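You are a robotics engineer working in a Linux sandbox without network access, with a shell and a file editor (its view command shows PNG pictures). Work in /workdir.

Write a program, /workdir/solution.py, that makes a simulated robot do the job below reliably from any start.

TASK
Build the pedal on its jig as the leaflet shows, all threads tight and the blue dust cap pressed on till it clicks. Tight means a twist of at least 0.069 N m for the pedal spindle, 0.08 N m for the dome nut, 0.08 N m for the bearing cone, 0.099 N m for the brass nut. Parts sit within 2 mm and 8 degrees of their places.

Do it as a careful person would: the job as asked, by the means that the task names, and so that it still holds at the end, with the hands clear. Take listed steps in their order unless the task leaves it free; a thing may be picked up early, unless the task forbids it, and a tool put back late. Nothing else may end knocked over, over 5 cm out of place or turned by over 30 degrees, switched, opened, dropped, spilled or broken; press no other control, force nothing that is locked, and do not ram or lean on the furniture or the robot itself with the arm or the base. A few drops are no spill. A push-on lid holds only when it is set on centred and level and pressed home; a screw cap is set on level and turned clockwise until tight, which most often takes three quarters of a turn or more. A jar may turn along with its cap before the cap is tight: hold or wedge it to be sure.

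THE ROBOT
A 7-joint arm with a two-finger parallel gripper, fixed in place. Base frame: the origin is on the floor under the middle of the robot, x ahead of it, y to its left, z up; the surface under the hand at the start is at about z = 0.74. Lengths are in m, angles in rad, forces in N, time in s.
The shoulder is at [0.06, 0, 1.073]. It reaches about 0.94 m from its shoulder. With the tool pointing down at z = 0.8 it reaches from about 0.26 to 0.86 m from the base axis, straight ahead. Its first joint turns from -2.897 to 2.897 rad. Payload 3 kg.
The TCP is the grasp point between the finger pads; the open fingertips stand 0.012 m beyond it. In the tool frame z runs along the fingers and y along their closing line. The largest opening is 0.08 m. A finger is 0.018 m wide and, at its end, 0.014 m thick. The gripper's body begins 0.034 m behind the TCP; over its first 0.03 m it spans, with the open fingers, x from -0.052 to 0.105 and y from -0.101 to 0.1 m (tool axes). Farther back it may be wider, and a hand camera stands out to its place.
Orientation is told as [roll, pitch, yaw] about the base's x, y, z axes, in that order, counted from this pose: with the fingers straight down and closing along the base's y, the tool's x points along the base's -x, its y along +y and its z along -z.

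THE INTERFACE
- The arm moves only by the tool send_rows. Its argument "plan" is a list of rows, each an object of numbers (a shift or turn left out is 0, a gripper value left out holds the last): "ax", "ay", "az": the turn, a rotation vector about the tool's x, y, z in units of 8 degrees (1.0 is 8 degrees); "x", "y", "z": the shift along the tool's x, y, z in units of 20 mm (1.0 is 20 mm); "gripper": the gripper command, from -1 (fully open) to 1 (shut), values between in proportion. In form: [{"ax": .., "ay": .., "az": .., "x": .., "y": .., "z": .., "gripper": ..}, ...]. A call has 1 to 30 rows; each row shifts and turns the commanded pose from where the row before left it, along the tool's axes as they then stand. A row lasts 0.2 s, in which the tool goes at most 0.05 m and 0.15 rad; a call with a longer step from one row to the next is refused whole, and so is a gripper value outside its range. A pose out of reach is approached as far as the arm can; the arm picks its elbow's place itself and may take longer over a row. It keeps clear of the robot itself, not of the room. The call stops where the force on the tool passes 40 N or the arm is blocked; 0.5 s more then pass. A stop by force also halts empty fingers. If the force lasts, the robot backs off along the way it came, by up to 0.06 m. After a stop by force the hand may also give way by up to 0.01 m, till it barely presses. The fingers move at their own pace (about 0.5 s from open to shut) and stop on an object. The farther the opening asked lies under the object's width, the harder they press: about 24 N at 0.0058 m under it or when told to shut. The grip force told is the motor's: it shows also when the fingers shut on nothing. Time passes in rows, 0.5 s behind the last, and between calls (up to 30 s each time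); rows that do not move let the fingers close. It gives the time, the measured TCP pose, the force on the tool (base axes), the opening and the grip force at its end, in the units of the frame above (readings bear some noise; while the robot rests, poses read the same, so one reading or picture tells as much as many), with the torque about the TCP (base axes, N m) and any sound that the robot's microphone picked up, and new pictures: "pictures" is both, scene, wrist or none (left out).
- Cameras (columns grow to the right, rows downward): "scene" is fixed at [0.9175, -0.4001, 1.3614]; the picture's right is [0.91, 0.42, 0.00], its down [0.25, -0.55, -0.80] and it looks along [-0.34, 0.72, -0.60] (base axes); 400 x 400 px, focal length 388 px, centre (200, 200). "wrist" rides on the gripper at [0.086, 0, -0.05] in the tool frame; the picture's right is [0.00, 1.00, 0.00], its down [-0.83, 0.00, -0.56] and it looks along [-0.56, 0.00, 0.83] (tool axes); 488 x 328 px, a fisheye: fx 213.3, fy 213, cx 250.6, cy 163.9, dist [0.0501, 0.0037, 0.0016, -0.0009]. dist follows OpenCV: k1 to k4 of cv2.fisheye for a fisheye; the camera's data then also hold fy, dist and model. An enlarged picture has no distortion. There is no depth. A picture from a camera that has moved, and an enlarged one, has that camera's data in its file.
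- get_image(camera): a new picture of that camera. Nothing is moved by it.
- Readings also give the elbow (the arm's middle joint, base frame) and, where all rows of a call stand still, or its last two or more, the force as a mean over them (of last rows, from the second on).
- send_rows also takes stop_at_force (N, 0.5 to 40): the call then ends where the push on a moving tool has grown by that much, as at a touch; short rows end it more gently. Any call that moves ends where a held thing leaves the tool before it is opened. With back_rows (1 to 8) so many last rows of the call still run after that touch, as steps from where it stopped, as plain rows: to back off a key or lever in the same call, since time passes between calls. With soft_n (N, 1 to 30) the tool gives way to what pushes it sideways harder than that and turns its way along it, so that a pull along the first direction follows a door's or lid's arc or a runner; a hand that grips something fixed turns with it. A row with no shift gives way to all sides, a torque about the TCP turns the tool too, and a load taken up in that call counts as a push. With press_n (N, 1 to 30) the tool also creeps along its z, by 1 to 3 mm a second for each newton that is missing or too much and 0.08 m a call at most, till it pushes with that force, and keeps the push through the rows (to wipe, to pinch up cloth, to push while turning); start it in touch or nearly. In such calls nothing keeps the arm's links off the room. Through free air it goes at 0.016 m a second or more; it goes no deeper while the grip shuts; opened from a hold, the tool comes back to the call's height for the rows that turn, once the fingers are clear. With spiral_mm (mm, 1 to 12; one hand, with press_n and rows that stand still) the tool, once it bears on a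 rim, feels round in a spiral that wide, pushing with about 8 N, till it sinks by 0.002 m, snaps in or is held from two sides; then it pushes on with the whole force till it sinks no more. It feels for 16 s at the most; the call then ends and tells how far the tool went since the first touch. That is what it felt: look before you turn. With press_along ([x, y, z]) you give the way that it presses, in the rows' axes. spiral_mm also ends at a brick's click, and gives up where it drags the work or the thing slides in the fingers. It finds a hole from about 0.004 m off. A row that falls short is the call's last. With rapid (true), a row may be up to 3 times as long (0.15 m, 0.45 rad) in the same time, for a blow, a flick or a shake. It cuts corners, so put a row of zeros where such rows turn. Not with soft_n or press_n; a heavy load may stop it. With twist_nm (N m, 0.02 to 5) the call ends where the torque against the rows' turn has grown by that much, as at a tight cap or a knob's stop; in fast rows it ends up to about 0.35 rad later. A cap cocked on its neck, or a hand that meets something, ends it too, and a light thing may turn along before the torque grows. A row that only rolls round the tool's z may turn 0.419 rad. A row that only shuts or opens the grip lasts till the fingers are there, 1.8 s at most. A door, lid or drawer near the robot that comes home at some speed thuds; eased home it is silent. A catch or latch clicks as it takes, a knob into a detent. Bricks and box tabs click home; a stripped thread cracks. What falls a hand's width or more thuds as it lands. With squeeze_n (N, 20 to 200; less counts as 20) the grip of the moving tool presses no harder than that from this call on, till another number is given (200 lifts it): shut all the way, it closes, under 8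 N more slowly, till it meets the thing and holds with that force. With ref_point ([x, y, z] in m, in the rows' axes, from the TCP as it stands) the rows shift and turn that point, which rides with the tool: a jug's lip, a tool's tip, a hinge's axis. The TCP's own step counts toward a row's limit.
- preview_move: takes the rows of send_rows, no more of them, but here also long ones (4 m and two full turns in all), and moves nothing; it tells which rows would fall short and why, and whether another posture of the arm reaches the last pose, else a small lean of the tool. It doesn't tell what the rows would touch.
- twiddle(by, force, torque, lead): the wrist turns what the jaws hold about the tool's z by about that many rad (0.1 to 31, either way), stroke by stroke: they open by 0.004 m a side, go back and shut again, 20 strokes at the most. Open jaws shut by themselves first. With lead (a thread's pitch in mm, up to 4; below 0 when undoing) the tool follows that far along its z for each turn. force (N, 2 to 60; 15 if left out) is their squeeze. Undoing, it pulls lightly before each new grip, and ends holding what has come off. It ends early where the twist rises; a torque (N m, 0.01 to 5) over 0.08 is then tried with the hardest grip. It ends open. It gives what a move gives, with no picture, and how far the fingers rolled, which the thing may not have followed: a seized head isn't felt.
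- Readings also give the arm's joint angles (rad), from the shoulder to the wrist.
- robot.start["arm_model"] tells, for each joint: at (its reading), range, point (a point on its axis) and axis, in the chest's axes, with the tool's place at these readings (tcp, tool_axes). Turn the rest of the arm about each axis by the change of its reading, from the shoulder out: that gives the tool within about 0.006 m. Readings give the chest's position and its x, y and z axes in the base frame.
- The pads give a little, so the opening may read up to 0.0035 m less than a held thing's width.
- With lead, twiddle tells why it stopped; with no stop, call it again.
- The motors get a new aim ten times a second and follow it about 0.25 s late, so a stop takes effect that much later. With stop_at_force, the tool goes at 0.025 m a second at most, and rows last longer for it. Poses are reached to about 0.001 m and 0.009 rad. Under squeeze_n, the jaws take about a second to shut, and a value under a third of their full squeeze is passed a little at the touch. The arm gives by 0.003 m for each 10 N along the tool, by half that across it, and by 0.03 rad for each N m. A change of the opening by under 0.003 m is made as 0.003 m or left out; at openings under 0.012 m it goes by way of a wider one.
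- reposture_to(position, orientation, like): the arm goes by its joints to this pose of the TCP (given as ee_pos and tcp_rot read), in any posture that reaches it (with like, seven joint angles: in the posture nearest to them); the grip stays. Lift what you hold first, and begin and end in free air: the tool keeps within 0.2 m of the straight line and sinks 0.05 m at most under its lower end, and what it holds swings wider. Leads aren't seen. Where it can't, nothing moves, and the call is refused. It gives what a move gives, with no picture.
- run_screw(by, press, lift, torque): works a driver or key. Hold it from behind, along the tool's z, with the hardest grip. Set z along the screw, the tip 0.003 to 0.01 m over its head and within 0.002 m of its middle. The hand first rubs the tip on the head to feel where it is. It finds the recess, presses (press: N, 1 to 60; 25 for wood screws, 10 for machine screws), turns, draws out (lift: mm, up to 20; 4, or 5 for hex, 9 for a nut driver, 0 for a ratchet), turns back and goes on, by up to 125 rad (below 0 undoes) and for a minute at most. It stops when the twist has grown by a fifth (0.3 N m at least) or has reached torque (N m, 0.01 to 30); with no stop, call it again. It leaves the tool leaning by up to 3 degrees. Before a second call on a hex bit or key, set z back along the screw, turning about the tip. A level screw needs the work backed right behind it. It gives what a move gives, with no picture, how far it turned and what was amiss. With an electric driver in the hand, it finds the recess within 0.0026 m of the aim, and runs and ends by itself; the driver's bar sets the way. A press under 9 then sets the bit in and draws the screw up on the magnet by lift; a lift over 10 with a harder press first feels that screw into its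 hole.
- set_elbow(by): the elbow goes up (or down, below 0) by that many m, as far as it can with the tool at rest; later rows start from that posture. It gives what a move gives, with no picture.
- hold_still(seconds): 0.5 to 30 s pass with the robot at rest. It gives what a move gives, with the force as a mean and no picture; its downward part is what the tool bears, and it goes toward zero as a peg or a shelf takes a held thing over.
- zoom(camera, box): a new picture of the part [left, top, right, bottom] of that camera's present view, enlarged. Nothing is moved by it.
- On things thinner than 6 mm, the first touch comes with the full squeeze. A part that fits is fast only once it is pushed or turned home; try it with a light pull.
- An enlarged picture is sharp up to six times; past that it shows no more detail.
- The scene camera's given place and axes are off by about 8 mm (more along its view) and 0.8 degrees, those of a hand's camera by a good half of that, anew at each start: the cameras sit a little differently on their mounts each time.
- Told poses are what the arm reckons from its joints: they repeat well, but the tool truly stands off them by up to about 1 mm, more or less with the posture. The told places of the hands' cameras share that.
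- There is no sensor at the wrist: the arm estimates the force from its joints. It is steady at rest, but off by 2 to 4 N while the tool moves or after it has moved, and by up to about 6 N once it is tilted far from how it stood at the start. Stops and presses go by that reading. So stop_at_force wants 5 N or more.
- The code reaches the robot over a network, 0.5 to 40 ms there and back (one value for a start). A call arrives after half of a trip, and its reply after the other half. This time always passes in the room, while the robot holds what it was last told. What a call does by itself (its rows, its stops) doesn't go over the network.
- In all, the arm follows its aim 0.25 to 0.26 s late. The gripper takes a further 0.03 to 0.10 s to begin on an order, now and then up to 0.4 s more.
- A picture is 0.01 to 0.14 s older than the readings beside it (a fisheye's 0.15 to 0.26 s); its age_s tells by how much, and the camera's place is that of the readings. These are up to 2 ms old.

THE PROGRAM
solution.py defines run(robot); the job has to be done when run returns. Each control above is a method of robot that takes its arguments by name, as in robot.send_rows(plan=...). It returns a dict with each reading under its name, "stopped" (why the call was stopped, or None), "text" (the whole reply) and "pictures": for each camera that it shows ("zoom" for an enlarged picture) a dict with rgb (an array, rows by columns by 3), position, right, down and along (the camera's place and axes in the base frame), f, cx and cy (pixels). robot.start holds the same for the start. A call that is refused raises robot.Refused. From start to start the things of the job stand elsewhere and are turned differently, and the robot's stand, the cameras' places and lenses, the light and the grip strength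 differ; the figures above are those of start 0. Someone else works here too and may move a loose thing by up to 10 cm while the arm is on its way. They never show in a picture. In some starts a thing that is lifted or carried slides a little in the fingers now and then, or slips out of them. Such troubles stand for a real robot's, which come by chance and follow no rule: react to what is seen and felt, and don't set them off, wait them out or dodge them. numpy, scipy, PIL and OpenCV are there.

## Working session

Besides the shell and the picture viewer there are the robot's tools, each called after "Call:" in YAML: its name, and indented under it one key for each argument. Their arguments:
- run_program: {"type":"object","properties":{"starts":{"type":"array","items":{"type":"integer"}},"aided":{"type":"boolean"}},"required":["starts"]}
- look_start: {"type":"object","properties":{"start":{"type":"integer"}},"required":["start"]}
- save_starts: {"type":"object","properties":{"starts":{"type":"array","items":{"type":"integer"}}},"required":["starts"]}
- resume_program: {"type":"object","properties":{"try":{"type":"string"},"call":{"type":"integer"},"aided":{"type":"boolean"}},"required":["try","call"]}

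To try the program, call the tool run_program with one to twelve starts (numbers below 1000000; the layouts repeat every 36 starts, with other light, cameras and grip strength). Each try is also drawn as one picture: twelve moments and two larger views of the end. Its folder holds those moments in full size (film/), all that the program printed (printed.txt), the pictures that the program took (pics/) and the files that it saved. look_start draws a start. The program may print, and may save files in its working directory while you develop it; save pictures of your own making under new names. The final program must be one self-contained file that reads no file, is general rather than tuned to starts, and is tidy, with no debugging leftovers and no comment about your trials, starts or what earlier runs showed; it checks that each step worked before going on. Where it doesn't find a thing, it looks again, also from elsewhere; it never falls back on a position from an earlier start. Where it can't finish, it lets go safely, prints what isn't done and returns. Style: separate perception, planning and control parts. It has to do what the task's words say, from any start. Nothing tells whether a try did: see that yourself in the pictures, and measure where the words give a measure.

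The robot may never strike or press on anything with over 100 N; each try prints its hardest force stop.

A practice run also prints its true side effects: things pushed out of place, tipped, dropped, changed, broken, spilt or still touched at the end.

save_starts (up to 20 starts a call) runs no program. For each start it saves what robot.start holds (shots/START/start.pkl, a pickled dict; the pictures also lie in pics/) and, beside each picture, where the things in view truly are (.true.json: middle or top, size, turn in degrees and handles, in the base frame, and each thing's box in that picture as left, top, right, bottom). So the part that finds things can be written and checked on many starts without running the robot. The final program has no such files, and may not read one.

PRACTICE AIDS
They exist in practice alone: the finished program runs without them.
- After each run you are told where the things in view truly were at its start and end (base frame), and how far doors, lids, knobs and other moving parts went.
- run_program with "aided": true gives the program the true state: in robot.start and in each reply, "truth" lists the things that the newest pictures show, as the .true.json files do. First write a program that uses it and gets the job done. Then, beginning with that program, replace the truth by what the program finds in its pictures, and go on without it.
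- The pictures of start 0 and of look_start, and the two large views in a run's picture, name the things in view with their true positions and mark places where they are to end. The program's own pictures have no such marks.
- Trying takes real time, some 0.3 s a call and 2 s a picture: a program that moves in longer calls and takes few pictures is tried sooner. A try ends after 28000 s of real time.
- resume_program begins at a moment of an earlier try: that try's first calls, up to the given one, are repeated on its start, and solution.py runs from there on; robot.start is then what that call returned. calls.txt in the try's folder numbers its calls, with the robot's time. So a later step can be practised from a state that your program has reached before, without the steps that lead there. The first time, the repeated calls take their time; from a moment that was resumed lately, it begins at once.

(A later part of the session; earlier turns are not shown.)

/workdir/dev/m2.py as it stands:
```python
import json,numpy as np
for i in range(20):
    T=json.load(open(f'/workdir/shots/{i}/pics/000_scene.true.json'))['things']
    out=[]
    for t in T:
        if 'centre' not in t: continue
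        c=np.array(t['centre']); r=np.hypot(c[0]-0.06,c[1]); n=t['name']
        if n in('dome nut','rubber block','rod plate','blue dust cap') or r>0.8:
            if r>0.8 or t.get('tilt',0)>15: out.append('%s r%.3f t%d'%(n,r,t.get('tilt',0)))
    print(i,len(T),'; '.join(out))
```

View /workdir/runs/065_start764/film.png

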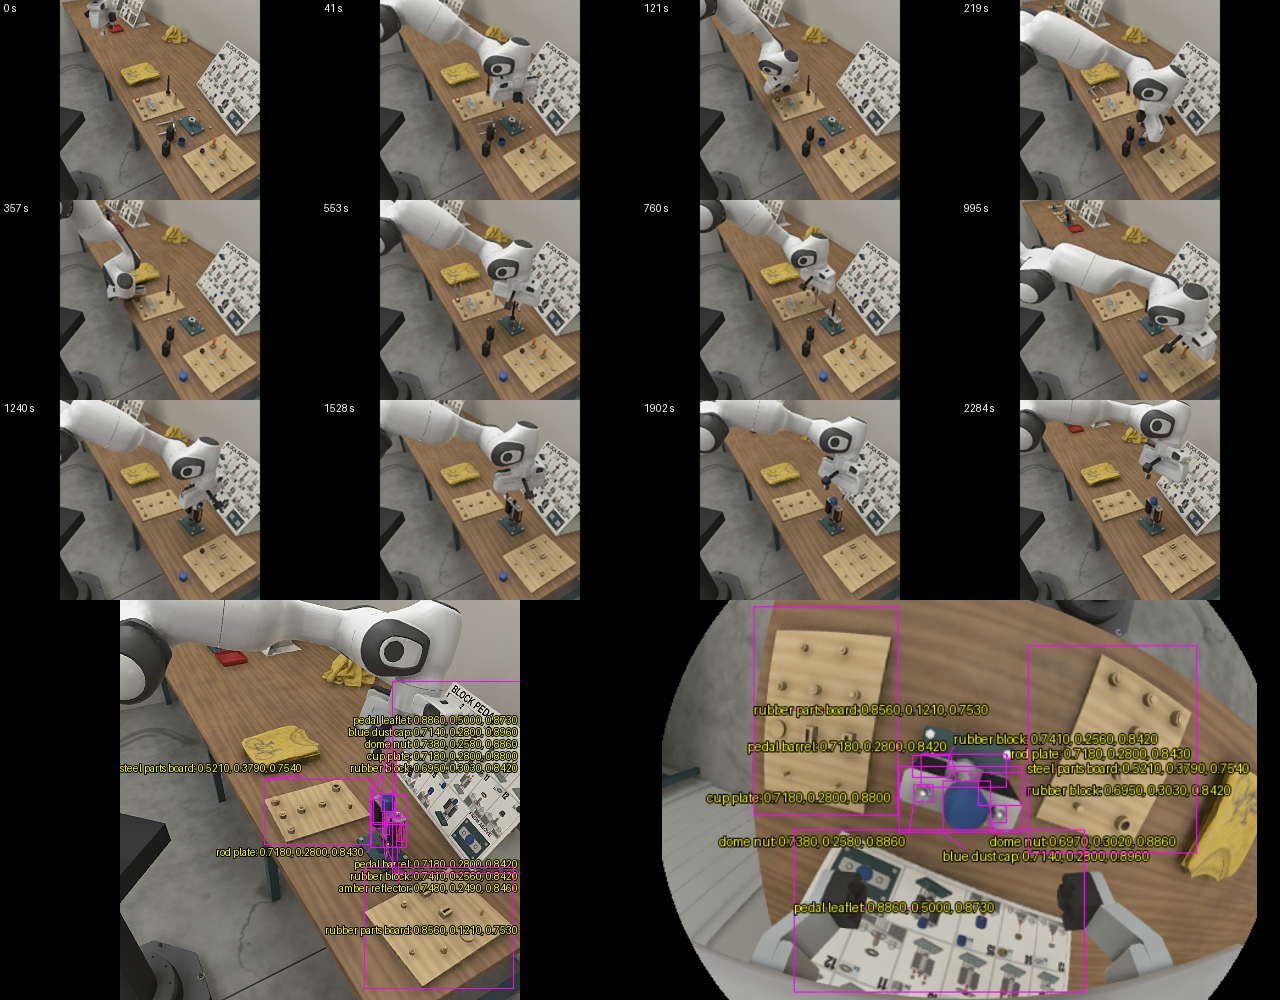

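View /workdir/runs/065_start773/film.png

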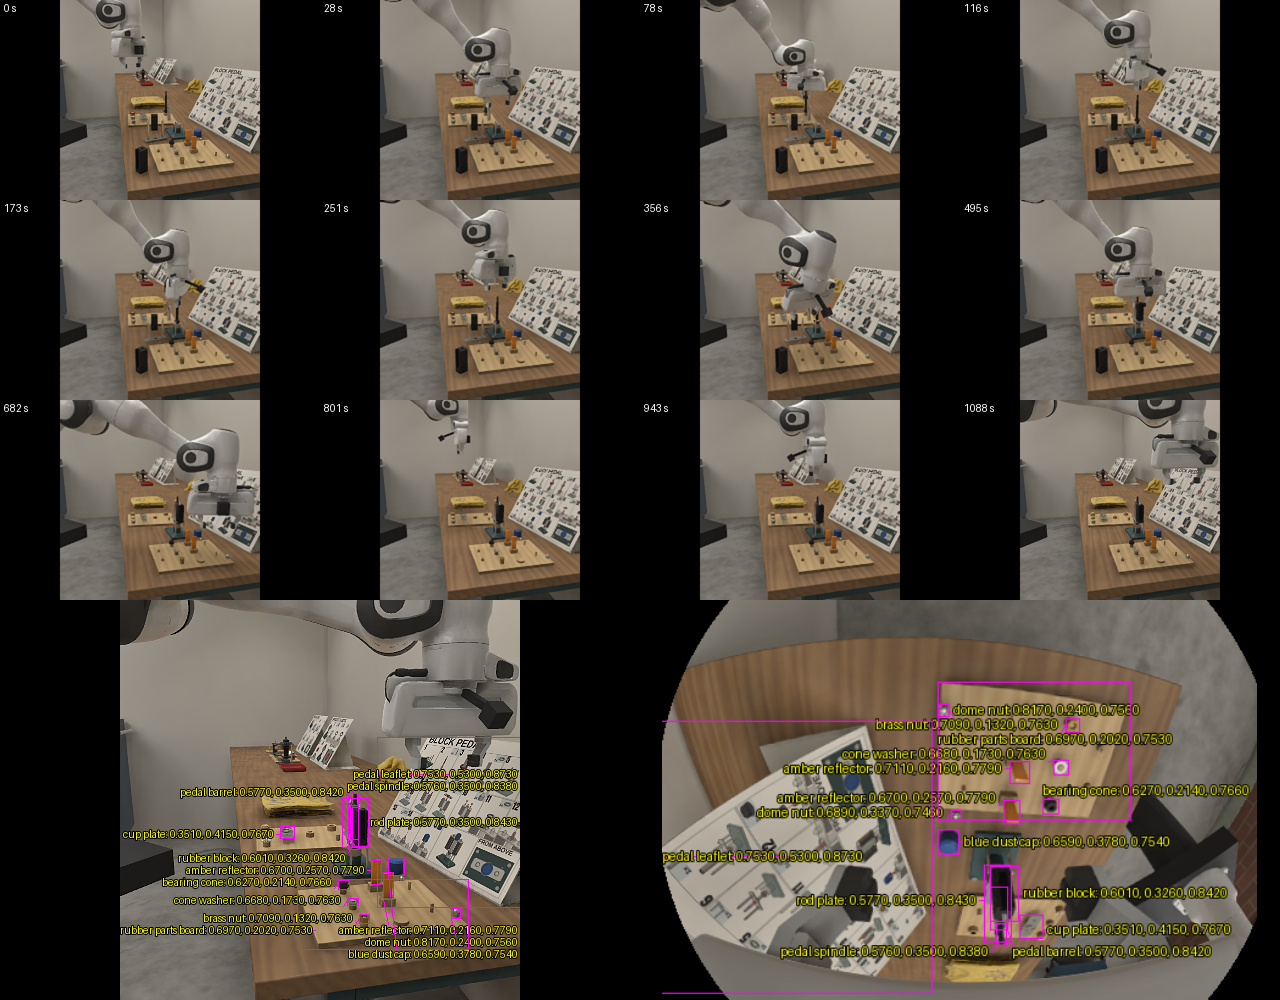

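```bash
cd /workdir && cat src/66_build.py src/62_hand.py
```

```text
# Shifts (mm, ahead of the camera and to its left) with which a part is tried on its mate.
TRIES = ((0, 0), (0, 0), (1, 0), (-1, 0), (0, 1), (0, -1), (2, 0), (-2, 0))
SEATED = 1.5    # mm above its seat up to which a part counts as home
PROBE = 3.5     # mm by which a part that could tip the pedal is put in before another look


class Builder:
    """Works through the steps of the leaflet."""

    def __init__(self, robot):
        self.refused = robot.Refused
        self.world, self.arm = World(), Arm(robot)
        self.planner = Planner(self.world, self.arm.kinematics)
        self.hand = Hand(self.arm, self.planner)
        self.scout = Scout(robot, self.hand)

    def build(self):
        self.persist(self.scout.first_survey, 4)
        with contextlib.suppress(Trouble, self.refused):
            self.persist(self.prepare, 8)
        for step in STEPS:
            self.persist(functools.partial(self.perform, step), 8)
        for step in STEPS:
            if step.part == 'block':
                self.persist(functools.partial(self.square, step), 3)

    def persist(self, task, attempts):
        """Tries a task until it goes through, freeing the hand after each failure."""
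        for attempt in range(attempts):
            try:
                if attempt or self.hand.part:
                    self.free_hand()
                return task()
            except (Trouble, self.refused):
                if attempt == attempts - 1:
                    raise

    def free_hand(self):
        """Puts down what the hand carries, or lets go of what it was turning."""
        if self.hand.part:
            self.set_down()
        else:
            self.arm.grip(min(self.arm.opening + 4 * MM, 0.08))

    def prepare(self):
        """Moves the parts that would be hard to take, or in the way, once the pedal grows."""
        self.scout.account()
        for _ in range(3):
            if not [part for part in self.planner.awkward() if self.clear_away(part)]:
                return

    def find(self, part):
        """Near views of a part. If its place is unknown, it is sought all over the bench and last at its peg."""
        if part.pose is None:
            self.scout.survey()
        part.pose = part.pose or self.world.peg(part)
        return self.scout.look_at(part)

    def clear_away(self, part):
        """Brings a part to a roomy spot and turns it as upright as can be; gives whether it could be moved."""
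        moves = 0
        for _ in range(6):
            views = self.find(part)
            if moves and part.uprightness(part.pose) > 0.9:
                break
            plan = self.planner.transfer(part)
            if plan is None:
                other = self.planner.obstacle(part)
                if not (self.clear_away(other) if other else self.sweep(part) or self.drag(part)):
                    break
            elif moves and part.uprightness(plan.place.tool @ plan.grip.hold) < part.uprightness(part.pose) + 0.3:
                break
            else:
                self.take(part, plan, views)
                self.set_down(plan.place)
                moves += 1
        return moves > 0

    def take(self, part, plan, views):
        stop, part.pose = plan.pick, plan.pose
        eye = (stop.tool.shifted(stop.rise * Z) @ CAMERA_MOUNT).p
        if all(unit(eye - part.centre) @ unit(view.pose.p - part.centre) > 0.9 for view in views):
            views = views + [self.scout.visit(part.pose(part.shape.core[:20]), [eye])]
        self.hand.hover(stop, stop.opening)
        self.scout.confirm(part, views)
        self.hand.take(part, plan.grip, part.pose @ plan.pose.inv() @ stop.tool, stop.tool.p[2] + stop.rise)

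    def set_down(self, stop=None):
        """Leaves the held part at the stop; failing that, on its peg or on a bare spot."""
        hand, part = self.hand, self.hand.part
        for attempt in range(6):
            stop = stop or self.planner.refuge(part, hand.grip, hand.peg if attempt < 4 else None)
            if stop is None:
                break
            goal, top = stop.tool @ hand.grip.hold, stop.tool.p[2] + stop.rise
            hand.hover(stop)
            leeway = max(2.5 * MM, 0.15 * (part.shape.high - part.shape.low)[2])
            if not self.scout.review_hold() and (hand.bring(goal, stop.rise, 8, leeway) or attempt == 5):
                hand.release(stop.opening)
                part.pose = self.world.toppled(part)
                return hand.rise(max(top, part.pose(part.shape.hull)[:, 2].max() + 0.022))
            hand.rise(top)
            stop = None
        raise Trouble(f'there is no place to put the {part.name} down')

    def sweep(self, part):
        """Pushes a small part out of a corner with a reflector, and puts that back; gives whether there was a way."""
        arm, hand = self.arm, self.hand
        paddle = next((p for p in self.world.loose() if p.name == 'reflector' and self.world.on_peg(p)), None)
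        if paddle is None or part.shape.radius > 0.016 or self.planner.transfer(part, self.world.loose(), skews=()):
            return False
        views = self.find(paddle)
        plan = self.planner.sweep(part, paddle)
        if plan is None:
            return False
        self.take(paddle, plan, views)
        stop = plan.place
        hand.hover(stop)
        self.planner.failures.append(stop.tool)
        if not self.scout.review_hold() and hand.bring(stop.tool @ plan.grip.hold, stop.rise, 7):
            push, start = stop.onward[-1].p - stop.tool.p, arm.pose.p
            hand.check(arm.shift(push, 4 * MM, stop_at_force=7), may_touch=True)
            part.pose = part.pose.shifted(arm.pose.p - start - BLADE_GAP * unit(push))
            part.pose = self.world.settled(part, part.pose) or part.pose
            hand.check(arm.shift(-BLADE_GAP * unit(push)))
        hand.rise(stop.tool.p[2] + stop.rise)
        self.set_down()
        return True

    def drag(self, part):
        """Draws a part out of a corner under the shut fingertips; gives whether there was a way."""
        arm, hand, stop = self.arm, self.hand, self.planner.drag(part)
        if stop is None:
            return False
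        hand.hover(stop, 0)
        self.planner.failures.append(stop.tool)
        hand.check(arm.align(stop.tool.shifted(stop.rise * Z), TIPS * Z))
        if hand.lower(stop.tool.p[2] - 6 * MM, 6, 0.8 * MM) < 9 * MM:
            pull, start, down = stop.onward[-1].p - stop.tool.p, arm.pose.p, (-Z @ arm.pose.R).tolist()
            hand.check(arm.shift(pull, 3 * MM, press_n=8, press_along=down), may_touch=True)
            part.pose = part.pose.shifted(arm.pose.p - start)
            part.pose = self.world.settled(part, part.pose) or part.pose
        hand.rise(stop.tool.p[2] + stop.rise)
        return True

    def perform(self, step):
        world, part = self.world, self.world.part_for(step)
        if part.pose is None:
            self.scout.inspect(part, step, step.seat)
        self.scout.account()
        if not world.in_line(part, step, step.release + 1 if step.thread or step.snaps else step.seat + SEATED):
            self.place(part, *self.fetch(part, step))
        if step.thread:
            self.screw(part, step)
        if step.snaps:
            self.press(part, step)
        if not world.in_line(part, step, step.seat + SEATED):
            raise Trouble(f'the {part.name} is not in its seat')
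        world.built.append(part)

    def fetch(self, part, step):
        """Takes a part in a grip that suits its step. Gives the way of doing the step and the plan for it."""
        planner, limit = self.planner, EASY
        for attempt in range(4):
            views = self.find(part)
            plan = step.better and planner.fitting(part, step.better)
            way, plan = (step.better, plan) if plan else (step, planner.fitting(part, step, limit))
            other = None if plan else planner.obstacle(part, step)
            if plan is None and other is None and self.world.on_peg(part):
                plan = planner.fitting(part, step)
            if plan is None and not self.clear_away(other or part):
                del planner.bumps[-1:]      # a narrow fit is better than none
                plan = planner.fitting(part, step, UTMOST)
            if plan:
                self.take(part, plan, views)
                return way, plan
            limit = UTMOST if attempt > 1 or part.kind.slender else HARD if attempt or not other else EASY
        raise Trouble(f'there is no way to take the {part.name}')

    def place(self, part, step, plan):
        """Puts the held part onto its mate, gives it the first turn if it has a thread, and lets go."""
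        arm, hand, world, thread = self.arm, self.hand, self.world, step.thread
        stop = self.insert(part, step, plan.place, plan.grip)
        stopped = None
        if thread:
            axis, start, sweep = (arm.aim @ hand.grip.hold).p, arm.aim, stop.tool.gap(stop.onward[-1])[1]
            sinking = -thread.pitch * MM * sweep / (2 * math.pi) * Z
            turns = [start.turned(-s * sweep * Z, axis).shifted(s * sinking) for s in steps(sweep, 0.13)]
            stopped = arm.run(turns[1:], squeeze_n=20)
        hand.release(stop.opening)
        expected = thread.bites - thread.pitch / 3 if thread else world.height(part.pose) if step.snaps else step.seat
        part.pose = world.seat(step, expected)
        hand.rise(stop.tool.p[2] + min(stop.rise, 0.04))
        self.scout.inspect(part, step, expected)
        if stopped or not world.in_line(part, step, step.release + 1):
            raise Trouble(f'the {part.name} did not go on')

    def insert(self, part, step, stop, grip):
        """Lines the held part up over its mate and lowers it as far as the stop; gives the stop that it used."""
        hand, world = self.hand, self.world
        depth, tries = world.seat(step, step.entry).inv() @ stop.tool @ grip.hold, list(TRIES)
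        for _ in range(len(TRIES) + 4):
            hand.hover(stop)
            slid, shown, entry = self.scout.review_entry(step)
            world.move_mate(step, entry)
            if slid:
                stop = self.planner.install(self.planner.space(), part, hand.grip, step)
                if stop is None:
                    break
                depth = world.seat(step, step.entry).inv() @ stop.tool @ hand.grip.hold
                continue
            yaw, (ahead, left) = facing(self.arm.pose), tries.pop(0)
            shift = (ahead * along(yaw) + left * along(yaw + math.pi / 2)) * (0.6 if step.deepest else 1) * MM
            if self.slide_on(step, (entry @ depth).shifted(shift), shown):
                return stop
            hand.rise(stop.tool.p[2] + stop.rise)
            if not tries:
                break
        raise Trouble(f'the {part.name} does not go onto its place')

    def slide_on(self, step, target, shown):
        """Takes the held part from just over its mate straight down to the target; gives whether it went on."""
        arm, hand, world, hold = self.arm, self.hand, self.world, self.hand.grip.hold
        tool, sunk = target @ hold.inv(), (step.entry - world.height(target)) * MM
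        hand.check(arm.align(tool.shifted((sunk + 3 * MM) * Z), hold.p, fine=bool(step.deepest)))
        if step.lean and hand.lower(tool.p[2] + 8 * MM, 13) < 2 * MM:
            foot = world.jig.pose.p - target.p
            hand.check(arm.align(tool.shifted([*foot[:2], 8 * MM]), hold.p))
        if step.deepest and (hand.lower(tool.p[2] + sunk - PROBE * MM, 8) > 1.2 * MM or self.tipped(step, shown)):
            return False
        if step.thread:
            hand.lower(tool.p[2] - 2.5 * MM, 7, 2 * MM)
        else:
            hand.lower(tool.p[2] + (0 if step.lean else 0.5) * MM, 13, 2.5 * MM)
        return world.height(arm.pose @ hold) < step.release + 1

    def tipped(self, step, shown):
        """Whether the held part has pushed its mate over instead of going in."""
        _, still_shown, entry = self.scout.review_entry(step, entered=True)
        return still_shown < 0.7 * shown or entry.gap(self.world.seat(step, step.entry))[0] > 2.5 * MM

    def screw(self, part, step):
        """Runs a part down its thread in quick strokes, and tightens it with strokes that feel the twist."""
        arm, hand, world, thread = self.arm, self.hand, self.world, step.thread
        stop = self.planner.screwing(self.planner.space([part]), step)
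        if stop is None:
            raise Trouble(f'there is no room to turn the {part.name}')
        height, advance = world.height(part.pose), thread.pitch / 3

        def start():
            return stop.tool.shifted((thread.level(height) - thread.level(step.seat)) * MM * Z)

        above = Pose(part.pose(part.shape.high[2] * Z) + (TIPS + 6 * MM) * Z, stop.tool.R)
        hand.travel(above, stop.joints, stop.opening)
        hand.check(arm.align(above, TIPS * Z))
        stop.tool = Pose([*arm.aim.p[:2], stop.tool.p[2]], stop.tool.R)
        if hand.lower(start().p[2], 10) > 2.5 * MM:
            raise Trouble(f'the fingers do not pass the {part.name}')
        while (strokes := min(9, int((height - step.seat - 0.9) / advance))) > 0:
            before = height
            for _ in range(strokes):
                hand.stroke((thread.level(height) - thread.level(height - advance)) * MM, stop.opening)
                height -= advance
            view = self.scout.picture(part.pose(part.shape.hull), 0.012)
            score, part.pose = self.scout.locate(part, step, [view], height)
            if score < LIKELY or strokes > 3 and world.height(part.pose) > (before + height) / 2 + 0.3:
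                hand.rise(above.p[2])
                self.scout.inspect(part, step, height)
                if part.pose and world.height(part.pose) > thread.bites:
                    self.place(part, *self.fetch(part, step))
                raise Trouble(f'the {part.name} does not run down its thread')
            height = min(world.height(part.pose), before - advance)
            hand.check(arm.move(start()))
        for _ in range(14):
            if arm.twiddle(by=SWEEP, lead=thread.pitch, torque=thread.torque, force=thread.squeeze):
                hand.rise(above.p[2])
                return self.scout.inspect(part, step, step.seat)
            height = max(height - advance, step.seat)
            hand.check(arm.move(start(), turn=0.14, openings=[(0, stop.opening)]))
        hand.rise(above.p[2])
        raise Trouble(f'the {part.name} does not get tight')

    def press(self, part, step):
        """Presses a part home with the shut fingertips."""
        arm, hand = self.arm, self.hand
        stop = self.planner.pressing(self.planner.space([part]), step)
        if stop is None:
            raise Trouble(f'there is no room to press the {part.name}')
        hand.hover(stop, 0)
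        hand.check(arm.align(stop.tool.shifted(stop.rise * Z), TIPS * Z))
        for force in (28, 36):
            if not self.snapped():
                hand.lower(stop.tool.p[2] - 0.014, force, 1.5 * MM)
                hand.rise(stop.tool.p[2] + stop.rise)
        self.scout.inspect(part, step, step.seat)
        if not self.snapped():
            raise Trouble(f'the {part.name} did not click')

    def snapped(self):
        return any('snap' in sound or 'click' in sound for sound in self.arm.sounds)

    def square(self, step):
        """Pinches a block lightly across its treads, since it has play on its rod and turning the nuts shakes it."""
        arm, hand, part = self.arm, self.hand, self.world.built[STEPS.index(step)]
        stop = self.planner.squaring(self.planner.space(), step)
        if stop is None:
            raise Trouble(f'there is no room to set the {part.name} square')
        hand.hover(stop, stop.opening)
        hand.check(arm.align(stop.tool.shifted(stop.rise * Z), TIPS * Z))
        if hand.lower(stop.tool.p[2], 10) < 1.5 * MM:
            arm.grip(0, squeeze_n=20)
        pinched = hand.holds(part, part.kind.pinches[0][1] * MM)
        arm.grip(stop.opening)
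        hand.rise(stop.tool.p[2] + stop.rise)
        if not pinched:
            raise Trouble(f'the {part.name} could not be set square')

    def withdraw(self):
        """Ends with the hand empty, open and well above the bench."""
        hand = self.hand
        with contextlib.suppress(Trouble, self.refused):
            self.persist(self.free_hand, 3)
        if hand.part:
            with contextlib.suppress(Trouble):
                hand.lower(self.world.level, 6, 2.5 * MM)
                hand.release(hand.grip.width + 6 * MM)
        hand.rise(max(self.arm.pose.p[2], self.world.level + 0.26))


def run(robot):
    builder = Builder(robot)
    for task in (builder.build, builder.withdraw):
        try:
            task()
        except Exception as trouble:    # whatever it is, the hand is still to be freed
            print(f'Stopped: {trouble}.')
    left = [step.part for step in STEPS[len(builder.world.built):]]
    print(f'Not done: {", ".join(left)}.' if left else 'The pedal is built.')


class Hand:
    """Travels over the bench, takes parts and lets them go."""

    def __init__(self, arm, planner):
        self.arm, self.planner, self.world = arm, planner, planner.world
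        self.part = self.grip = None    # what it holds, and how
        self.peg = None                 # the pose in which that stood on its peg, if it did

    def holds(self, part, width):
        """Whether the jaws are closed on a part of about that width. A soft one may give, and hardly press back."""
        force, narrowest = (0.5, width / 2) if part.kind.soft else (1, max(width - 5.5 * MM, MM))
        return self.arm.squeeze > force and narrowest < self.arm.opening < width + 2.2 * MM

    def check(self, stopped=None, may_touch=False):
        """Raises Trouble if the part is gone from the jaws or a move was cut short."""
        if self.part and not self.holds(self.part, self.grip.width):
            self.arm.settle()
        if self.part and ('left the tool' in (stopped or '') or not self.holds(self.part, self.grip.width)):
            name, self.part = self.part.name, None
            raise Trouble(f'the {name} slipped out of the jaws')
        if stopped and not may_touch:
            raise Trouble(stopped)

    def travel(self, goal, joints, opening=None):
        """Goes to a pose over everything in the way. The planner is told of a goal that was not reached."""
        stopped = self._travel(goal, joints, opening)
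        if not stopped and np.dot(self.arm.pose.gap(goal), (1 / (8 * MM), 1 / (5 * DEG))) > 1:
            stopped = 'the arm fell short'
        self.check(stopped, may_touch=True)
        if stopped:
            self.planner.failures.append(goal)
            self.arm.shift(0.02 * Z)
            raise Trouble(stopped)

    def _travel(self, goal, joints, opening):
        """The jaws get their new opening at the top of the way. Gives the reason if the way was cut short."""
        arm, space = self.arm, self.planner.space()
        load = self.part and (self.part.shape, self.grip.hold)
        changes = opening is not None and abs(opening - arm.opening) > 2 * MM
        openings = np.linspace(arm.opening, opening, 3) if changes else [arm.opening]
        up, across, down = space.route(arm.aim, arm.joints, goal, joints, openings, load)
        postures = arm.kinematics.follow(arm.joints, up + across + down)
        fits = functools.partial(space.arm_fits, rearmost=min(REARMOST, arm.joints[1] - 0.1))
        if not postures or np.abs(postures[-1] - joints).max() > 0.6 or not all(map(fits, postures[1::2])):
            swing = space.swing(arm.aim, arm.joints, goal, joints, openings, load)
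            if swing is None:
                return 'there is no way for the arm'
            up, postures, down = swing
            stopped = arm.run(up[1:]) or next(filter(None, map(arm.reposture, postures)), None)
            if stopped:
                return stopped
            up, across, down = [], between(arm.aim, down[0], 0.03, 0.13), down[1:-2] + slowly(down[-3:])
        pause = (up + across or [arm.aim])[-1:] * (4 - len(across) if changes else 0)
        return arm.run(up + across + pause + down, [(len(up), opening)] if changes else [])

    def hover(self, stop, opening=None):
        self.travel(stop.tool.shifted(stop.rise * Z), stop.joints, opening)

    def lower(self, z, force, step=5 * MM):
        """Goes straight down until the TCP is at that height or meets that force; gives how far it is short."""
        start, drop = self.arm.aim, self.arm.pose.p[2] - z
        near, end = (start.shifted(-depth * Z) for depth in (max(drop - 4 * MM, 0), drop))
        path = between(start, near, step, 1) + between(near, end, 1.5 * MM, 1)
        self.check(self.arm.run(path, stop_at_force=force), may_touch=True)
        return self.arm.pose.p[2] - z

    def rise(self, z):
        self.check(self.arm.shift((z - self.arm.pose.p[2]) * Z, 8 * MM))

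    def take(self, part, grip, tool, top):
        """From above a part, goes down to a tool pose, grips the part and lifts it back to the height `top`."""
        arm = self.arm
        self.check(arm.align(tool.shifted((top - tool.p[2]) * Z), grip.hold(grip.contact)))
        if self.lower(tool.p[2], 12) < 2.5 * MM:
            arm.settle()
            before, opening = arm.pose.inv() @ part.pose, arm.opening
            arm.grip(grip.width - 8 * MM if part.kind.soft else 0, squeeze_n=part.kind.squeeze)
            if self.holds(part, grip.width):
                R = turn_onto(before.R @ grip.hold.R[1], Y) @ before.R
                hold = Pose(before(grip.contact) * [1, 0, 1] - R @ grip.contact, R)
                self.peg = part.pose if self.world.on_peg(part, 4 * MM) else None
                self.part, self.grip, part.pose = part, Grip(hold, grip.contact, grip.width), None
                return self.rise(top)
            arm.grip(opening)
        elif not self.world.on_peg(part):
            self.planner.bumps.append(part.centre)
            self.world.disturbed = True
        self.planner.failures.append(tool)
        self.rise(top)
        raise Trouble(f'the jaws missed the {part.name}')

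    def bring(self, goal, height, force, leeway=2.5 * MM):
        """Lines the held part up at a height over a pose and lowers it there; gives whether it got there."""
        tool = goal @ self.grip.hold.inv()
        self.check(self.arm.align(tool.shifted(height * Z), self.grip.hold.p, self.part.kind.keyed))
        return self.lower(tool.p[2], force, 3 * MM) < leeway

    def release(self, opening):
        part, self.part = self.part, None
        part.pose = self.arm.pose @ self.grip.hold
        self.arm.grip(opening)

    def stroke(self, drop, opening):
        """Grips what is between the jaws, turns it clockwise while sinking a little, lets go and turns back."""
        start, shares = self.arm.aim, np.arange(1, 6) / 5
        forth = [start @ Pose(share * drop * Z, rot(share * SWEEP * Z)) for share in shares]
        back = [start @ Pose(drop * Z, rot((1 - share) * SWEEP * Z)) for share in shares]
        self.check(self.arm.run([start] + forth + forth[-1:] * 2 + back, [(0, 0), (7, opening)], squeeze_n=20))
```

```bash
cd /workdir && cat src/60_arm.py src/16_steps.py src/64_scout.py
```

```text
# ----------------------------------------------------------------------------------------------
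# Control
# ----------------------------------------------------------------------------------------------


class Trouble(Exception):
    """A step did not go as planned."""


class Arm:
    """Moves the tool to poses of the calibrated frame and keeps the latest readings."""

    def __init__(self, robot):
        self.robot = robot
        self.kinematics = Kinematics(robot.start)
        self.calibration = Calibration(self.kinematics)
        self.sounds = []
        self._read(robot.start)
        self._aim = self.told

    def _read(self, reply):
        self.joints = np.array(reply['joint angles'], float)
        self.opening, self.squeeze = reply['opening'], reply['gripper_force']
        self.sounds += [line for line in reply.get('text', '').splitlines() if line.startswith('heard')]
        self.told = Pose(reply['ee_pos'], Rotation.from_euler('xyz', reply['tcp_rot']).as_matrix() @ DOWN)
        self._error = self.calibration.arm(self.joints)
        self.pose = self._error @ self.told
        self._settled = False
        return reply

    @staticmethod
    def _halt(reply):
        """Why a move has to end: the robot has stopped it, or the arm has touched something."""
        return reply['stopped'] or next((line for line in reply['text'].splitlines() if 'leant on' in line), None)

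    def sighted(self, tool):
        """Takes the tool's pose from the camera's, which is read more finely."""
        self.pose = tool

    @property
    def aim(self):
        return self._error @ self._aim

    def settle(self):
        if not self._settled:
            self.wait(0.5)

    def wait(self, seconds):
        self._read(self.robot.hold_still(seconds=seconds))
        self._settled = True

    def _rows(self, poses):
        rows, last = [], self._aim
        for pose in poses:
            pose = self._error.inv() @ pose
            step = last.inv() @ pose
            values = np.r_[step.p / 0.02, rotvec(step.R) / (8 * DEG)]
            rows.append({k: float(v) for k, v in zip(('x', 'y', 'z', 'ax', 'ay', 'az'), values)})
            last = pose
        return rows, last

    def run(self, poses, openings=(), **options):
        """Passes through the poses; gives the reason if the robot stopped on the way.

        `openings` holds pairs of a pose's number and the opening that the jaws get there.
        """
        for first in range(0, len(poses), 30):
            rows, last = self._rows(poses[first:first + 30])
            for number, opening in openings:
                if 0 <= number - first < 30:
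                    rows[number - first]['gripper'] = float(np.clip(1 - opening / 0.04, -1, 1))
            before = self._aim
            reply = self._read(self.robot.send_rows(plan=rows, **options))
            stopped, self._aim = self._halt(reply), last
            if stopped and "row's line" in stopped:
                way = unit(last.p - before.p)
                self._aim = Pose(last.p + way * ((self.told.p - last.p) @ way), last.R)
            elif stopped:
                self._aim = self.told
            slack = 1 if np.linalg.norm(reply['contact_force']) < 6 else 4
            if np.dot(self._aim.gap(self.told), (1 / (3 * MM), 1 / (2 * DEG))) > slack:
                self._aim = self.told
            if stopped:
                return stopped
        return None

    def move(self, target, step=0.035, turn=0.13, **options):
        return self.run(between(self.aim, target, step, turn), **options)

    def shift(self, by, step=0.01, **options):
        return self.move(self.aim.shifted(by), step, **options)

    def grip(self, opening, **options):
        self.run([self.aim], [(0, opening)], **options)
        self._settled = True

    def align(self, target, point, fine=False):
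        """Moves to the target and corrects the aim until a point of the tool is plumb with its place there.

        The arm moves in whole millimetres; `fine` lets a slight tilt take a point under the TCP the last of the way.
        """
        stopped = self.move(target, 0.01)
        for _ in range(6 if fine else 2):
            self.settle()
            point_now = self.pose(point)
            error, lever = (target(point) - point_now) * [1, 1, 0], self.pose.p[2] - point_now[2]
            tilting = fine and lever > 0.025 and np.linalg.norm(error) < 0.9 * MM
            if stopped or np.linalg.norm(error) < (0.3 if tilting else 0.6) * MM:
                break
            stopped = self.move(self.aim.turned(np.cross(error, Z) / lever)) if tilting else self.shift(error)
        return stopped

    def reposture(self, goal):
        """Turns the joints evenly to a posture, in stages short enough to keep the tool near its course."""
        start = self.joints
        for share in steps(np.abs(goal - start)[:6].max(), 1.3)[1:]:
            joints = start + share * (goal - start)
            told = self.kinematics.chain(joints)[2]
            angles = Rotation.from_matrix(told.R @ DOWN).as_euler('xyz')
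            try:
                reply = self._read(self.robot.reposture_to(position=told.p.tolist(), orientation=angles.tolist(),
                                                           like=joints.tolist()))
            except self.robot.Refused:
                return self._retrace(goal)
            stopped = self._halt(reply)
            self._aim = self.told if stopped else told
            if stopped:
                return stopped
        return None

    def _retrace(self, goal):
        """Leads the tool along the way that it would take if the joints turned evenly to a posture."""
        change, path = goal - self.joints, [self.aim]
        for share in steps(np.abs(change).max(), 0.1)[1:]:
            path += between(path[-1], self.kinematics.chain(self.joints + share * change)[2], 0.035, 0.13)
        return self.run(path[1:])

    def twiddle(self, **options):
        """Gives whether the twist reached the torque asked for."""
        reply = self._read(self.robot.twiddle(**options))
        self._aim = self.told
        return 'rose to the torque' in reply['text']


@dataclass(frozen=True)
class Thread:
    """How a part is screwed on. Heights are in mm."""

    pitch: float
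    torque: float       # well above the least that counts as tight (N m)
    bites: float        # height of its foot above the bench where the thread begins to hold it up
    grip: float         # height of the TCP above its foot while it is turned
    lowest: float = 0   # height above the bench under which the turning fingers would meet other parts
    squeeze: float = 15     # of the jaws while it is tightened (N); a round part needs more than a hexagon

    def level(self, foot):
        """The TCP's height for turning the part with its foot at that height."""
        return max(foot + self.grip, self.lowest)


@dataclass(frozen=True)
class Step:
    """A step of the leaflet. Heights are those of the part's foot above the bench, in mm."""

    part: str
    mate: int           # the step whose part it goes onto; None for the jig
    x: float            # its place along the mate's x axis
    turn: float         # degrees between its x axis and the mate's
    entry: float        # where it meets the mate
    release: float      # from where down it may be let go
    seat: float
    thread: Thread = None
    snaps: bool = False
    deepest: float = None   # for a part that would tip the pedal if it were pushed in farther
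    swivel: float = 0       # degrees by which its mate can turn on its own seat
    sway: float = 1         # how far the mate's mouth is apt to lie off its place along the mate's x axis
    lean: float = 0         # of the hand, in degrees, so that it passes the spindle
    better: 'Step' = None   # another way to do the step, taken where there is room for it

    @property
    def rocks(self):
        """Whether the mate belongs to the pedal's body, which has play on the spindle."""
        return self.mate not in (None, 0)


DOME_THREAD = Thread(1.0, 0.13, 145.5, 13.5, 156.5)
STEPS = (
    Step('spindle', None, 0, 0, 46.3, 43, 34.4, Thread(1.2, 0.12, 41.2, 100, squeeze=25)),
    Step('seal', 0, 0, 0, 163.3, 135, 55.7, better=Step('seal', 0, 0, 0, 163.3, 58, 55.7, lean=60)),
    Step('cage', 0, 0, 0, 163.3, 135, 61.1),
    Step('rod plate', 0, 0, 0, 159, 64, 60.3),
    Step('barrel', 0, 0, 0, 163.3, 110, 67.4),
    Step('block', 3, 30, 0, 146.1, 108, 67.2, sway=0.15),
    Step('block', 3, -30, 180, 146.1, 108, 67.2, sway=0.15),
    Step('reflector', 5, 13.35, 0, 137, 130, 77, deepest=128, swivel=8),
    Step('reflector', 6, 13.35, 0, 137, 130, 77, deepest=128, swivel=8),
    Step('cup plate', 0, 0, 0, 163.3, 139.5, 137),
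    Step('dome nut', 9, 30, 0, 146.1, 147.2, 139.3, DOME_THREAD),
    Step('dome nut', 9, -30, 0, 146.1, 147.2, 139.3, DOME_THREAD),
    Step('cage', 0, 0, 0, 163.3, 153, 140.2),
    Step('cone', 0, 0, 0, 163.3, 157, 142.6, Thread(1.0, 0.13, 149.5, 18.5)),
    Step('washer', 0, 0, 0, 163.3, 160, 154.5),
    Step('brass nut', 0, 0, 0, 163.3, 163.8, 156.4, Thread(1.0, 0.16, 162.4, 14.5)),
    Step('cap', 0, 0, 0, 163.3, 147, 139.5, snaps=True),
)
SWEEP = 110 * DEG   # of one stroke on a thread, centred where the jaws close across the pedal


# Places of the camera and middles of its pictures for an overview (jig's frame), a second choice after the first.
OVERVIEWS = ([((0.22, -0.18), 0.12, 0.62), ((-0.02, -0.18), -0.02, 0.76), ((-0.26, -0.18), -0.2, 0.62)],
             [((0.32, 0.03), 0.18, 0.62), ((0.05, 0.02), 0, 0.9), ((-0.32, 0.03), -0.3, 0.62)])
# Heading (from the jig's y axis), lean, distance and height of the camera for each calibration view.
JIG_VIEWS = ((0, 20, 0.19, 0.19), (55, 0, 0.1, 0.2), (105, 0, 0.1, 0.19), (0, 0, 0.09, 0.19), (-55, 0, 0.1, 0.2),
             (-105, 0, 0.1, 0.19))


def eyes(views):
    return [view.pose.p for view in views]


class Scout:
    """Moves the camera about and keeps the picture of the world up to date."""

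    def __init__(self, robot, hand):
        self.robot, self.hand = robot, hand
        self.arm, self.planner, self.world = hand.arm, hand.planner, hand.world
        self.eye = Eye(robot, self.arm)
        self.overviews = 0
        self.missing = []       # the parts that the last survey did not find

    def stand(self, eye, yaw, lean=0.0):
        """Takes the camera to a point or near it, if it can."""
        station = self.planner.station(self.planner.space(), eye, yaw, lean)
        if station:
            self.hand.travel(*station, 0.08)
        return bool(station)

    def picture(self, points, margin=6 * MM):
        view = self.eye.close(points, margin)
        if view is None:
            raise Trouble('the camera cannot see the place')
        return view

    def sightings(self):
        """Places where the jig seems to be: in the scene picture, then in pictures from around the robot."""
        level = self.world.level
        yield spot_jig(View(self.robot.get_image(camera='scene')['pictures']['scene']), level)
        for bearing in heading(self.robot.start['ee_pos']) + np.array([0, -35, 35]) * DEG:
            if self.stand(0.45 * along(bearing) + (level + 0.42) * Z, bearing):
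                yield spot_jig(self.eye.wide(), level)

    def find_jig(self):
        self.world.jig.pose = None
        for fit, point in self.sightings():
            bearing = heading(point)
            if fit > 0.25 and self.stand(point - 0.15 * along(bearing) + 0.38 * Z, bearing):
                score, pose = match_jig(self.eye.panorama(upright(point, bearing), (0.28, 0.28)), point)
                if score > LIKELY:
                    self.world.jig.pose = pose
                    return
        raise Trouble('the jig was not found')

    def overview(self, stations):
        """Pictures of the whole bench, each time from slightly different places."""
        jig, views, aside = self.world.jig.pose, [], min(self.overviews, 1) * 0.05 * along(2.4 * self.overviews)
        self.overviews += 1
        for place, middle, width in stations:
            if self.stand(jig([*place, 0.39]) + aside, jig.yaw + math.pi / 2):
                views.append(self.eye.panorama(jig @ Pose([middle, 0.06, 0]), (width, 0.62)))
        return views

    def calibrate(self):
        """Looks at the jig from several sides and at the fingers, and solves for the camera and the arm."""
        arm, jig, jig_views, finger_views = self.arm, self.world.jig, [], []
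        for opening, sides in ((0.02, [0]), (0.05, [1, -1]), (0.08, [1, -1])):
            arm.grip(opening)
            finger_views += [self.picture(arm.pose(side * (opening / 2 + 0.006) * Y), 0.022) for side in sides]
        for extra, enough in ((0, CERTAIN), (25, CLEAR)):
            for turn, lean, distance, height in JIG_VIEWS:
                yaw = jig.pose.yaw + (90 + turn + extra) * DEG
                if self.stand(jig.pose.p - distance * along(yaw) + height * Z, yaw, lean * DEG):
                    jig_views.append(self.picture(jig.pose(JIG.shape.hull), 12 * MM))
            jig.pose = arm.calibration.solve(jig.pose, jig_views, finger_views)
            if len(jig_views) > 3 and edge_support(JIG.shape, jig.pose, jig_views)[0] > enough:
                self.world.level = jig.pose.p[2]
                return
        raise Trouble('the camera could not be calibrated')

    def first_survey(self):
        """Finds the jig and what stands around it, calibrates, and then finds the parts."""
        world, views = self.world, []
        self.find_jig()
        for stations in OVERVIEWS:
            views += self.overview(stations)
            if find_fixtures(world, views):
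                break
        else:
            raise Trouble('the boards and the leaflet were not found')
        for part in world.parts:
            part.pose = world.peg(part)
        self.calibrate()
        for view in views:
            self.arm.calibration.apply(view)
        self.survey(views)

    def survey(self, views=None):
        """Finds the boards and the loose parts anew, from a second side if any is missing."""
        world = self.world
        views = views or self.overview(OVERVIEWS[0])
        for part in filter(world.on_peg, world.loose()):
            part.pose = None
        find_fixtures(world, views)
        find_parts(world, views, world.loose())
        missing = [part for part in world.loose() if part.pose is None]
        if missing:
            find_parts(world, views + self.overview(OVERVIEWS[1]), missing, FAINT)
        self.missing, world.disturbed = [part for part in missing if part.pose is None], False

    def astray(self, part):
        """Whether a part has been lost since the last survey."""
        return part.pose is None and part not in self.missing

    def account(self):
        if self.world.disturbed or any(map(self.astray, self.world.loose())):
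            self.survey()

    def visit(self, points, other_eyes=(), margin=12 * MM):
        """A near picture of some points from a good side."""
        viewpoint = self.planner.viewpoint(self.planner.space(), points, self.arm.joints, other_eyes)
        if viewpoint is None:
            raise Trouble('there is no place to look from')
        self.hand.travel(*viewpoint, 0.08)
        return self.picture(points, margin)

    def look_at(self, part):
        """Takes a part's pose anew from near views, and gives those."""
        views, hints, doubts, points = [], [], 0, part.pose(part.shape.sample)
        enough = SURE if self.world.letdowns(part, part.pose) else CLEAR
        while len(views) < 3:
            views.append(self.visit(points, eyes(views), (12 + 10 * doubts) * MM))
            score, pose, flat = examine(self.world, part, views, hints, doubts)
            hints.append(pose)
            doubtful = score < enough or np.linalg.norm(pose(part.shape.centre) - part.centre) > (8 + 7 * doubts) * MM
            if score > enough and len(views) == 3 or not doubtful and (flat or len(views) > 1):
                part.pose = pose
                return views
            doubts += doubtful
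        self.world.mirages.append((part.kind, part.centre))
        part.pose = None
        raise Trouble(f'the {part.name} was not found')

    def confirm(self, part, views):
        """From above a part, refines its pose with one more view."""
        view = self.picture(part.pose(part.shape.hull))
        for fit in (functools.partial(polish, pose=part.pose), examine):
            score, pose, _ = fit(self.world, part, views=views + [view])
            alone, count = likeness(part.kind, pose, [view], self.world.bodies([part]))
            if score > LIKELY and (count <= 30 or alone > 0.7 * LIKELY):
                break
        else:
            raise Trouble(f'the {part.name} has moved')
        part.pose, planned = part.kind.nearest_twin(pose, part.pose), part.pose
        if not alike(part.kind, pose, planned, 0.2):
            raise Trouble(f'the {part.name} lies otherwise than it seemed')

    def review_hold(self, views=()):
        """Measures how the part sits in the jaws; gives whether that has changed much."""
        hand, shape, grip = self.hand, self.hand.part.shape, self.hand.grip
        self.arm.settle()
        view = self.picture((self.arm.pose @ grip.hold)(shape.hull), 6 * MM + 0.3 * shape.radius)
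        hold = measure_hold(hand.part.kind, grip, [view, *views], self.world.bodies())
        hand.grip = Grip(hold, hold.inv()(grip.hold(grip.contact)), grip.width)
        shift = np.linalg.norm(hold(grip.contact) - grip.hold(grip.contact))
        return shift > 1.5 * MM or hold.gap(grip.hold)[1] > 3 * DEG

    def review_entry(self, step, entered=False):
        """Looks at the mouth of a mate and, unless that hides its foot, at the held part.

        Gives whether the part has slid in the jaws, how well the mouth shows, and the step's entry pose.
        """
        hand, world, mate = self.hand, self.world, self.world.mate(step)
        self.arm.settle()
        mouth, corners = world.seat(step, step.entry).p, mate.pose(mate.shape.hull)
        rim = corners[corners[:, 2] > corners[:, 2].max() - 5 * MM] if step.rocks else []
        view = self.picture([mouth - 0.012 * Z, mouth + HOVER * MM * Z, *rim], 0.012)
        slid = not entered and self.review_hold([view])
        others = world.bodies([mate]) + [(hand.part.shape, view.tool @ hand.grip.hold)]
        return slid, *measure_seat(world, step, [view], others)

    def locate(self, part, step, views, expected):
        """The likeness and pose of a part on the line of its seat, once that line has been checked."""
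        world = self.world
        if step.x:
            others = world.bodies([world.mate(step), part]) + [(part.shape, world.seat(step, expected))]
            world.move_mate(step, measure_seat(world, step, views, others)[1])
        return find_in_line(world, part, step, views, expected)

    def inspect(self, part, step, expected):
        """Finds a part on the line of its seat, from two sides or, if in doubt, from three.

        One that may have fallen anywhere has to show plainly, unless the bench was searched for it in vain.
        """
        world = self.world
        enough = (SURE if step.x else CERTAIN) if self.astray(part) else LIKELY if step.x else SURE
        heights = (step.seat, expected + 6 if part.pose else step.entry)
        points = np.vstack([world.seat(step, height)(part.shape.sample) for height in heights])
        views = [self.visit(points)]
        for _ in range(2):
            views.append(self.visit(points, eyes(views)))
            score, pose = self.locate(part, step, views, expected)
            if score > max(enough, SURE) and abs(world.height(pose) - expected) < 1.2:
                break
        part.pose = pose if score > enough else None
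```

```bash
cd /workdir && awk '$2>1760 && $2<1930' runs/065_start764/calls.txt | cut -c1-160 | tr '\n' ';'; echo; echo; awk '$2>590 && $2<700' runs/065_start773/calls.txt | cut -c1-160| tr '\n' ';'; cat /tmp/m2.py; ls runs/065_start764/pics | tail -n 300 | head -5
```

```text
918 1761.9 s send_rows;919 1765.7 s send_rows;920 1769.4 s send_rows;921 1773.1 s send_rows;922 1777.0 s send_rows;923 1778.0 s hold_still;924 1778.0 s zoom;925 1779.4 s send_rows;926 1786.5 s twiddle;927 1789.8 s send_rows;928 1806.2 s twiddle;929 1807.1 s send_rows;930 1808.9 s send_rows;931 1809.9 s hold_still;932 1809.9 s zoom;933 1812.4 s send_rows;934 1813.5 s hold_still;935 1813.5 s zoom;936 1818.3 s send_rows;937 1819.4 s hold_still;938 1819.4 s zoom;939 1824.3 s send_rows;940 1825.3 s hold_still;941 1825.3 s zoom;942 1826.2 s send_rows;943 1827.2 s hold_still;944 1829.3 s send_rows;945 1830.3 s hold_still;946 1831.6 s send_rows;947 1833.0 s send_rows;948 1837.5 s send_rows;949 1838.5 s hold_still;950 1838.6 s zoom;951 1838.6 s zoom;952 1840.6 s send_rows;953 1841.6 s hold_still;954 1844.7 s send_rows;955 1845.6 s send_rows;956 1847.1 s send_rows;957 1849.2 s send_rows;958 1850.2 s hold_still;959 1850.2 s zoom;960 1853.5 s send_rows;961 1854.5 s hold_still;962 1854.5 s zoom;963 1856.0 s send_rows;964 1857.5 s send_rows;965 1858.5 s hold_still;966 1858.5 s zoom;967 1861.8 s send_rows;968 1862.8 s hold_still;969 1862.8 s zoom;970 1864.5 s send_rows;971 1865.5 s hold_still;972 1865.6 s zoom;973 1869.6 s send_rows;974 1870.6 s hold_still;975 1870.6 s zoom;976 1872.4 s send_rows;977 1873.4 s hold_still;978 1873.4 s zoom;979 1877.2 s send_rows;980 1878.2 s hold_still;981 1878.2 s zoom;982 1879.9 s send_rows;983 1880.9 s hold_still;984 1880.9 s zoom;985 1885.0 s send_rows;986 1886.0 s hold_still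;987 1886.0 s zoom;988 1887.8 s send_rows;989 1888.8 s hold_still;990 1888.8 s zoom;991 1892.5 s send_rows;992 1893.5 s hold_still;993 1893.5 s zoom;994 1894.9 s send_rows;995 1895.9 s hold_still;996 1896.0 s zoom;997 1900.0 s send_rows;998 1901.0 s hold_still;999 1901.0 s zoom;1000 1902.5 s send_rows;1001 1903.5 s hold_still;1002 1903.5 s zoom;1003 1907.0 s send_rows;1004 1908.0 s hold_still;1005 1908.0 s zoom;1006 1909.6 s send_rows;1007 1910.6 s hold_still;1008 1910.6 s zoom;1009 1914.5 s send_rows;1010 1915.5 s hold_still;1011 1915.5 s zoom;1012 1917.0 s send_rows;1013 1918.0 s send_rows;1014 1919.0 s hold_still;1015 1919.0 s zoom;1016 1922.8 s send_rows;1017 1923.8 s hold_still;1018 1923.8 s zoom;1019 1925.4 s send_rows;1020 1926.4 s hold_still;1021 1926.4 s zoom;

388 597.8 s send_rows;389 598.8 s hold_still;390 598.8 s get_image;391 598.8 s zoom;392 598.9 s zoom;393 599.0 s zoom;394 599.0 s zoom;395 601.3 s send_rows;396 602.3 s hold_still;397 602.3 s get_image;398 602.3 s zoom;399 602.5 s zoom;400 602.5 s zoom;401 602.6 s zoom;402 602.7 s zoom;403 602.7 s zoom;404 605.6 s send_rows;405 606.6 s hold_still;406 606.6 s get_image;407 606.7 s zoom;408 606.7 s zoom;409 606.8 s zoom;410 606.8 s zoom;411 612.5 s send_rows;412 613.6 s hold_still;413 613.6 s zoom;414 618.6 s send_rows;415 619.6 s hold_still;416 619.6 s zoom;417 624.8 s send_rows;418 625.8 s hold_still;419 625.8 s zoom;420 630.4 s send_rows;421 632.9 s send_rows;422 633.9 s hold_still;423 633.9 s zoom;424 637.2 s send_rows;425 638.2 s hold_still;426 638.2 s zoom;427 642.2 s send_rows;428 643.2 s hold_still;429 643.2 s zoom;430 647.8 s send_rows;431 648.8 s hold_still;432 648.8 s get_image;433 648.9 s zoom;434 648.9 s zoom;435 649.0 s zoom;436 649.0 s zoom;437 651.0 s send_rows;438 652.1 s hold_still;439 652.1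 s get_image;440 652.1 s zoom;441 652.2 s zoom;442 652.3 s zoom;443 652.3 s zoom;444 652.4 s zoom;445 652.5 s zoom;446 654.5 s send_rows;447 655.5 s hold_still;448 655.5 s get_image;449 655.6 s zoom;450 655.6 s zoom;451 655.7 s zoom;452 655.8 s zoom;453 664.9 s send_rows;454 665.9 s hold_still;455 665.9 s get_image;456 665.9 s zoom;457 666.0 s zoom;458 666.1 s zoom;459 666.1 s zoom;460 668.2 s send_rows;461 669.2 s hold_still;462 669.2 s get_image;463 669.2 s zoom;464 669.4 s zoom;465 669.4 s zoom;466 669.5 s zoom;467 669.6 s zoom;468 669.6 s zoom;469 672.6 s send_rows;470 673.6 s hold_still;471 673.6 s get_image;472 673.6 s zoom;473 673.7 s zoom;474 673.7 s zoom;475 673.8 s zoom;476 682.1 s send_rows;477 683.1 s hold_still;478 683.1 s zoom;479 688.0 s send_rows;480 689.1 s hold_still;481 689.1 s zoom;482 693.8 s send_rows;483 694.8 s hold_still;484 694.8 s zoom;485 699.0 s send_rows;import glob,os,re,sys
from PIL import Image, ImageDraw
num=lambda f:int(re.match(r'\d+',os.path.basename(f)).group())
d,a,b=sys.argv[1],int(sys.argv[2]),int(sys.argv[3])
fs=[f for f in sorted(glob.glob(f'{d}/pics/*.png'),key=num) if a<=num(f)<=b]
W=int(sys.argv[4]) if len(sys.argv)>4 else 180
N=1800//W
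im=Image.new('RGB',(W*N,W*((len(fs)+N-1)//N)))
dr=ImageDraw.Draw(im)
for k,f in enumerate(fs):
    p=Image.open(f).convert('RGB'); p.thumbnail((W,W))
    im.paste(p,(k%N*W,k//N*W)); dr.text((k%N*W+2,k//N*W+2),str(num(f)),fill=(255,255,0))
im.save('/tmp/m2.png')
1358_zoom.json
1358_zoom.png
1361_zoom.json
1361_zoom.png
1364_zoom.json
```

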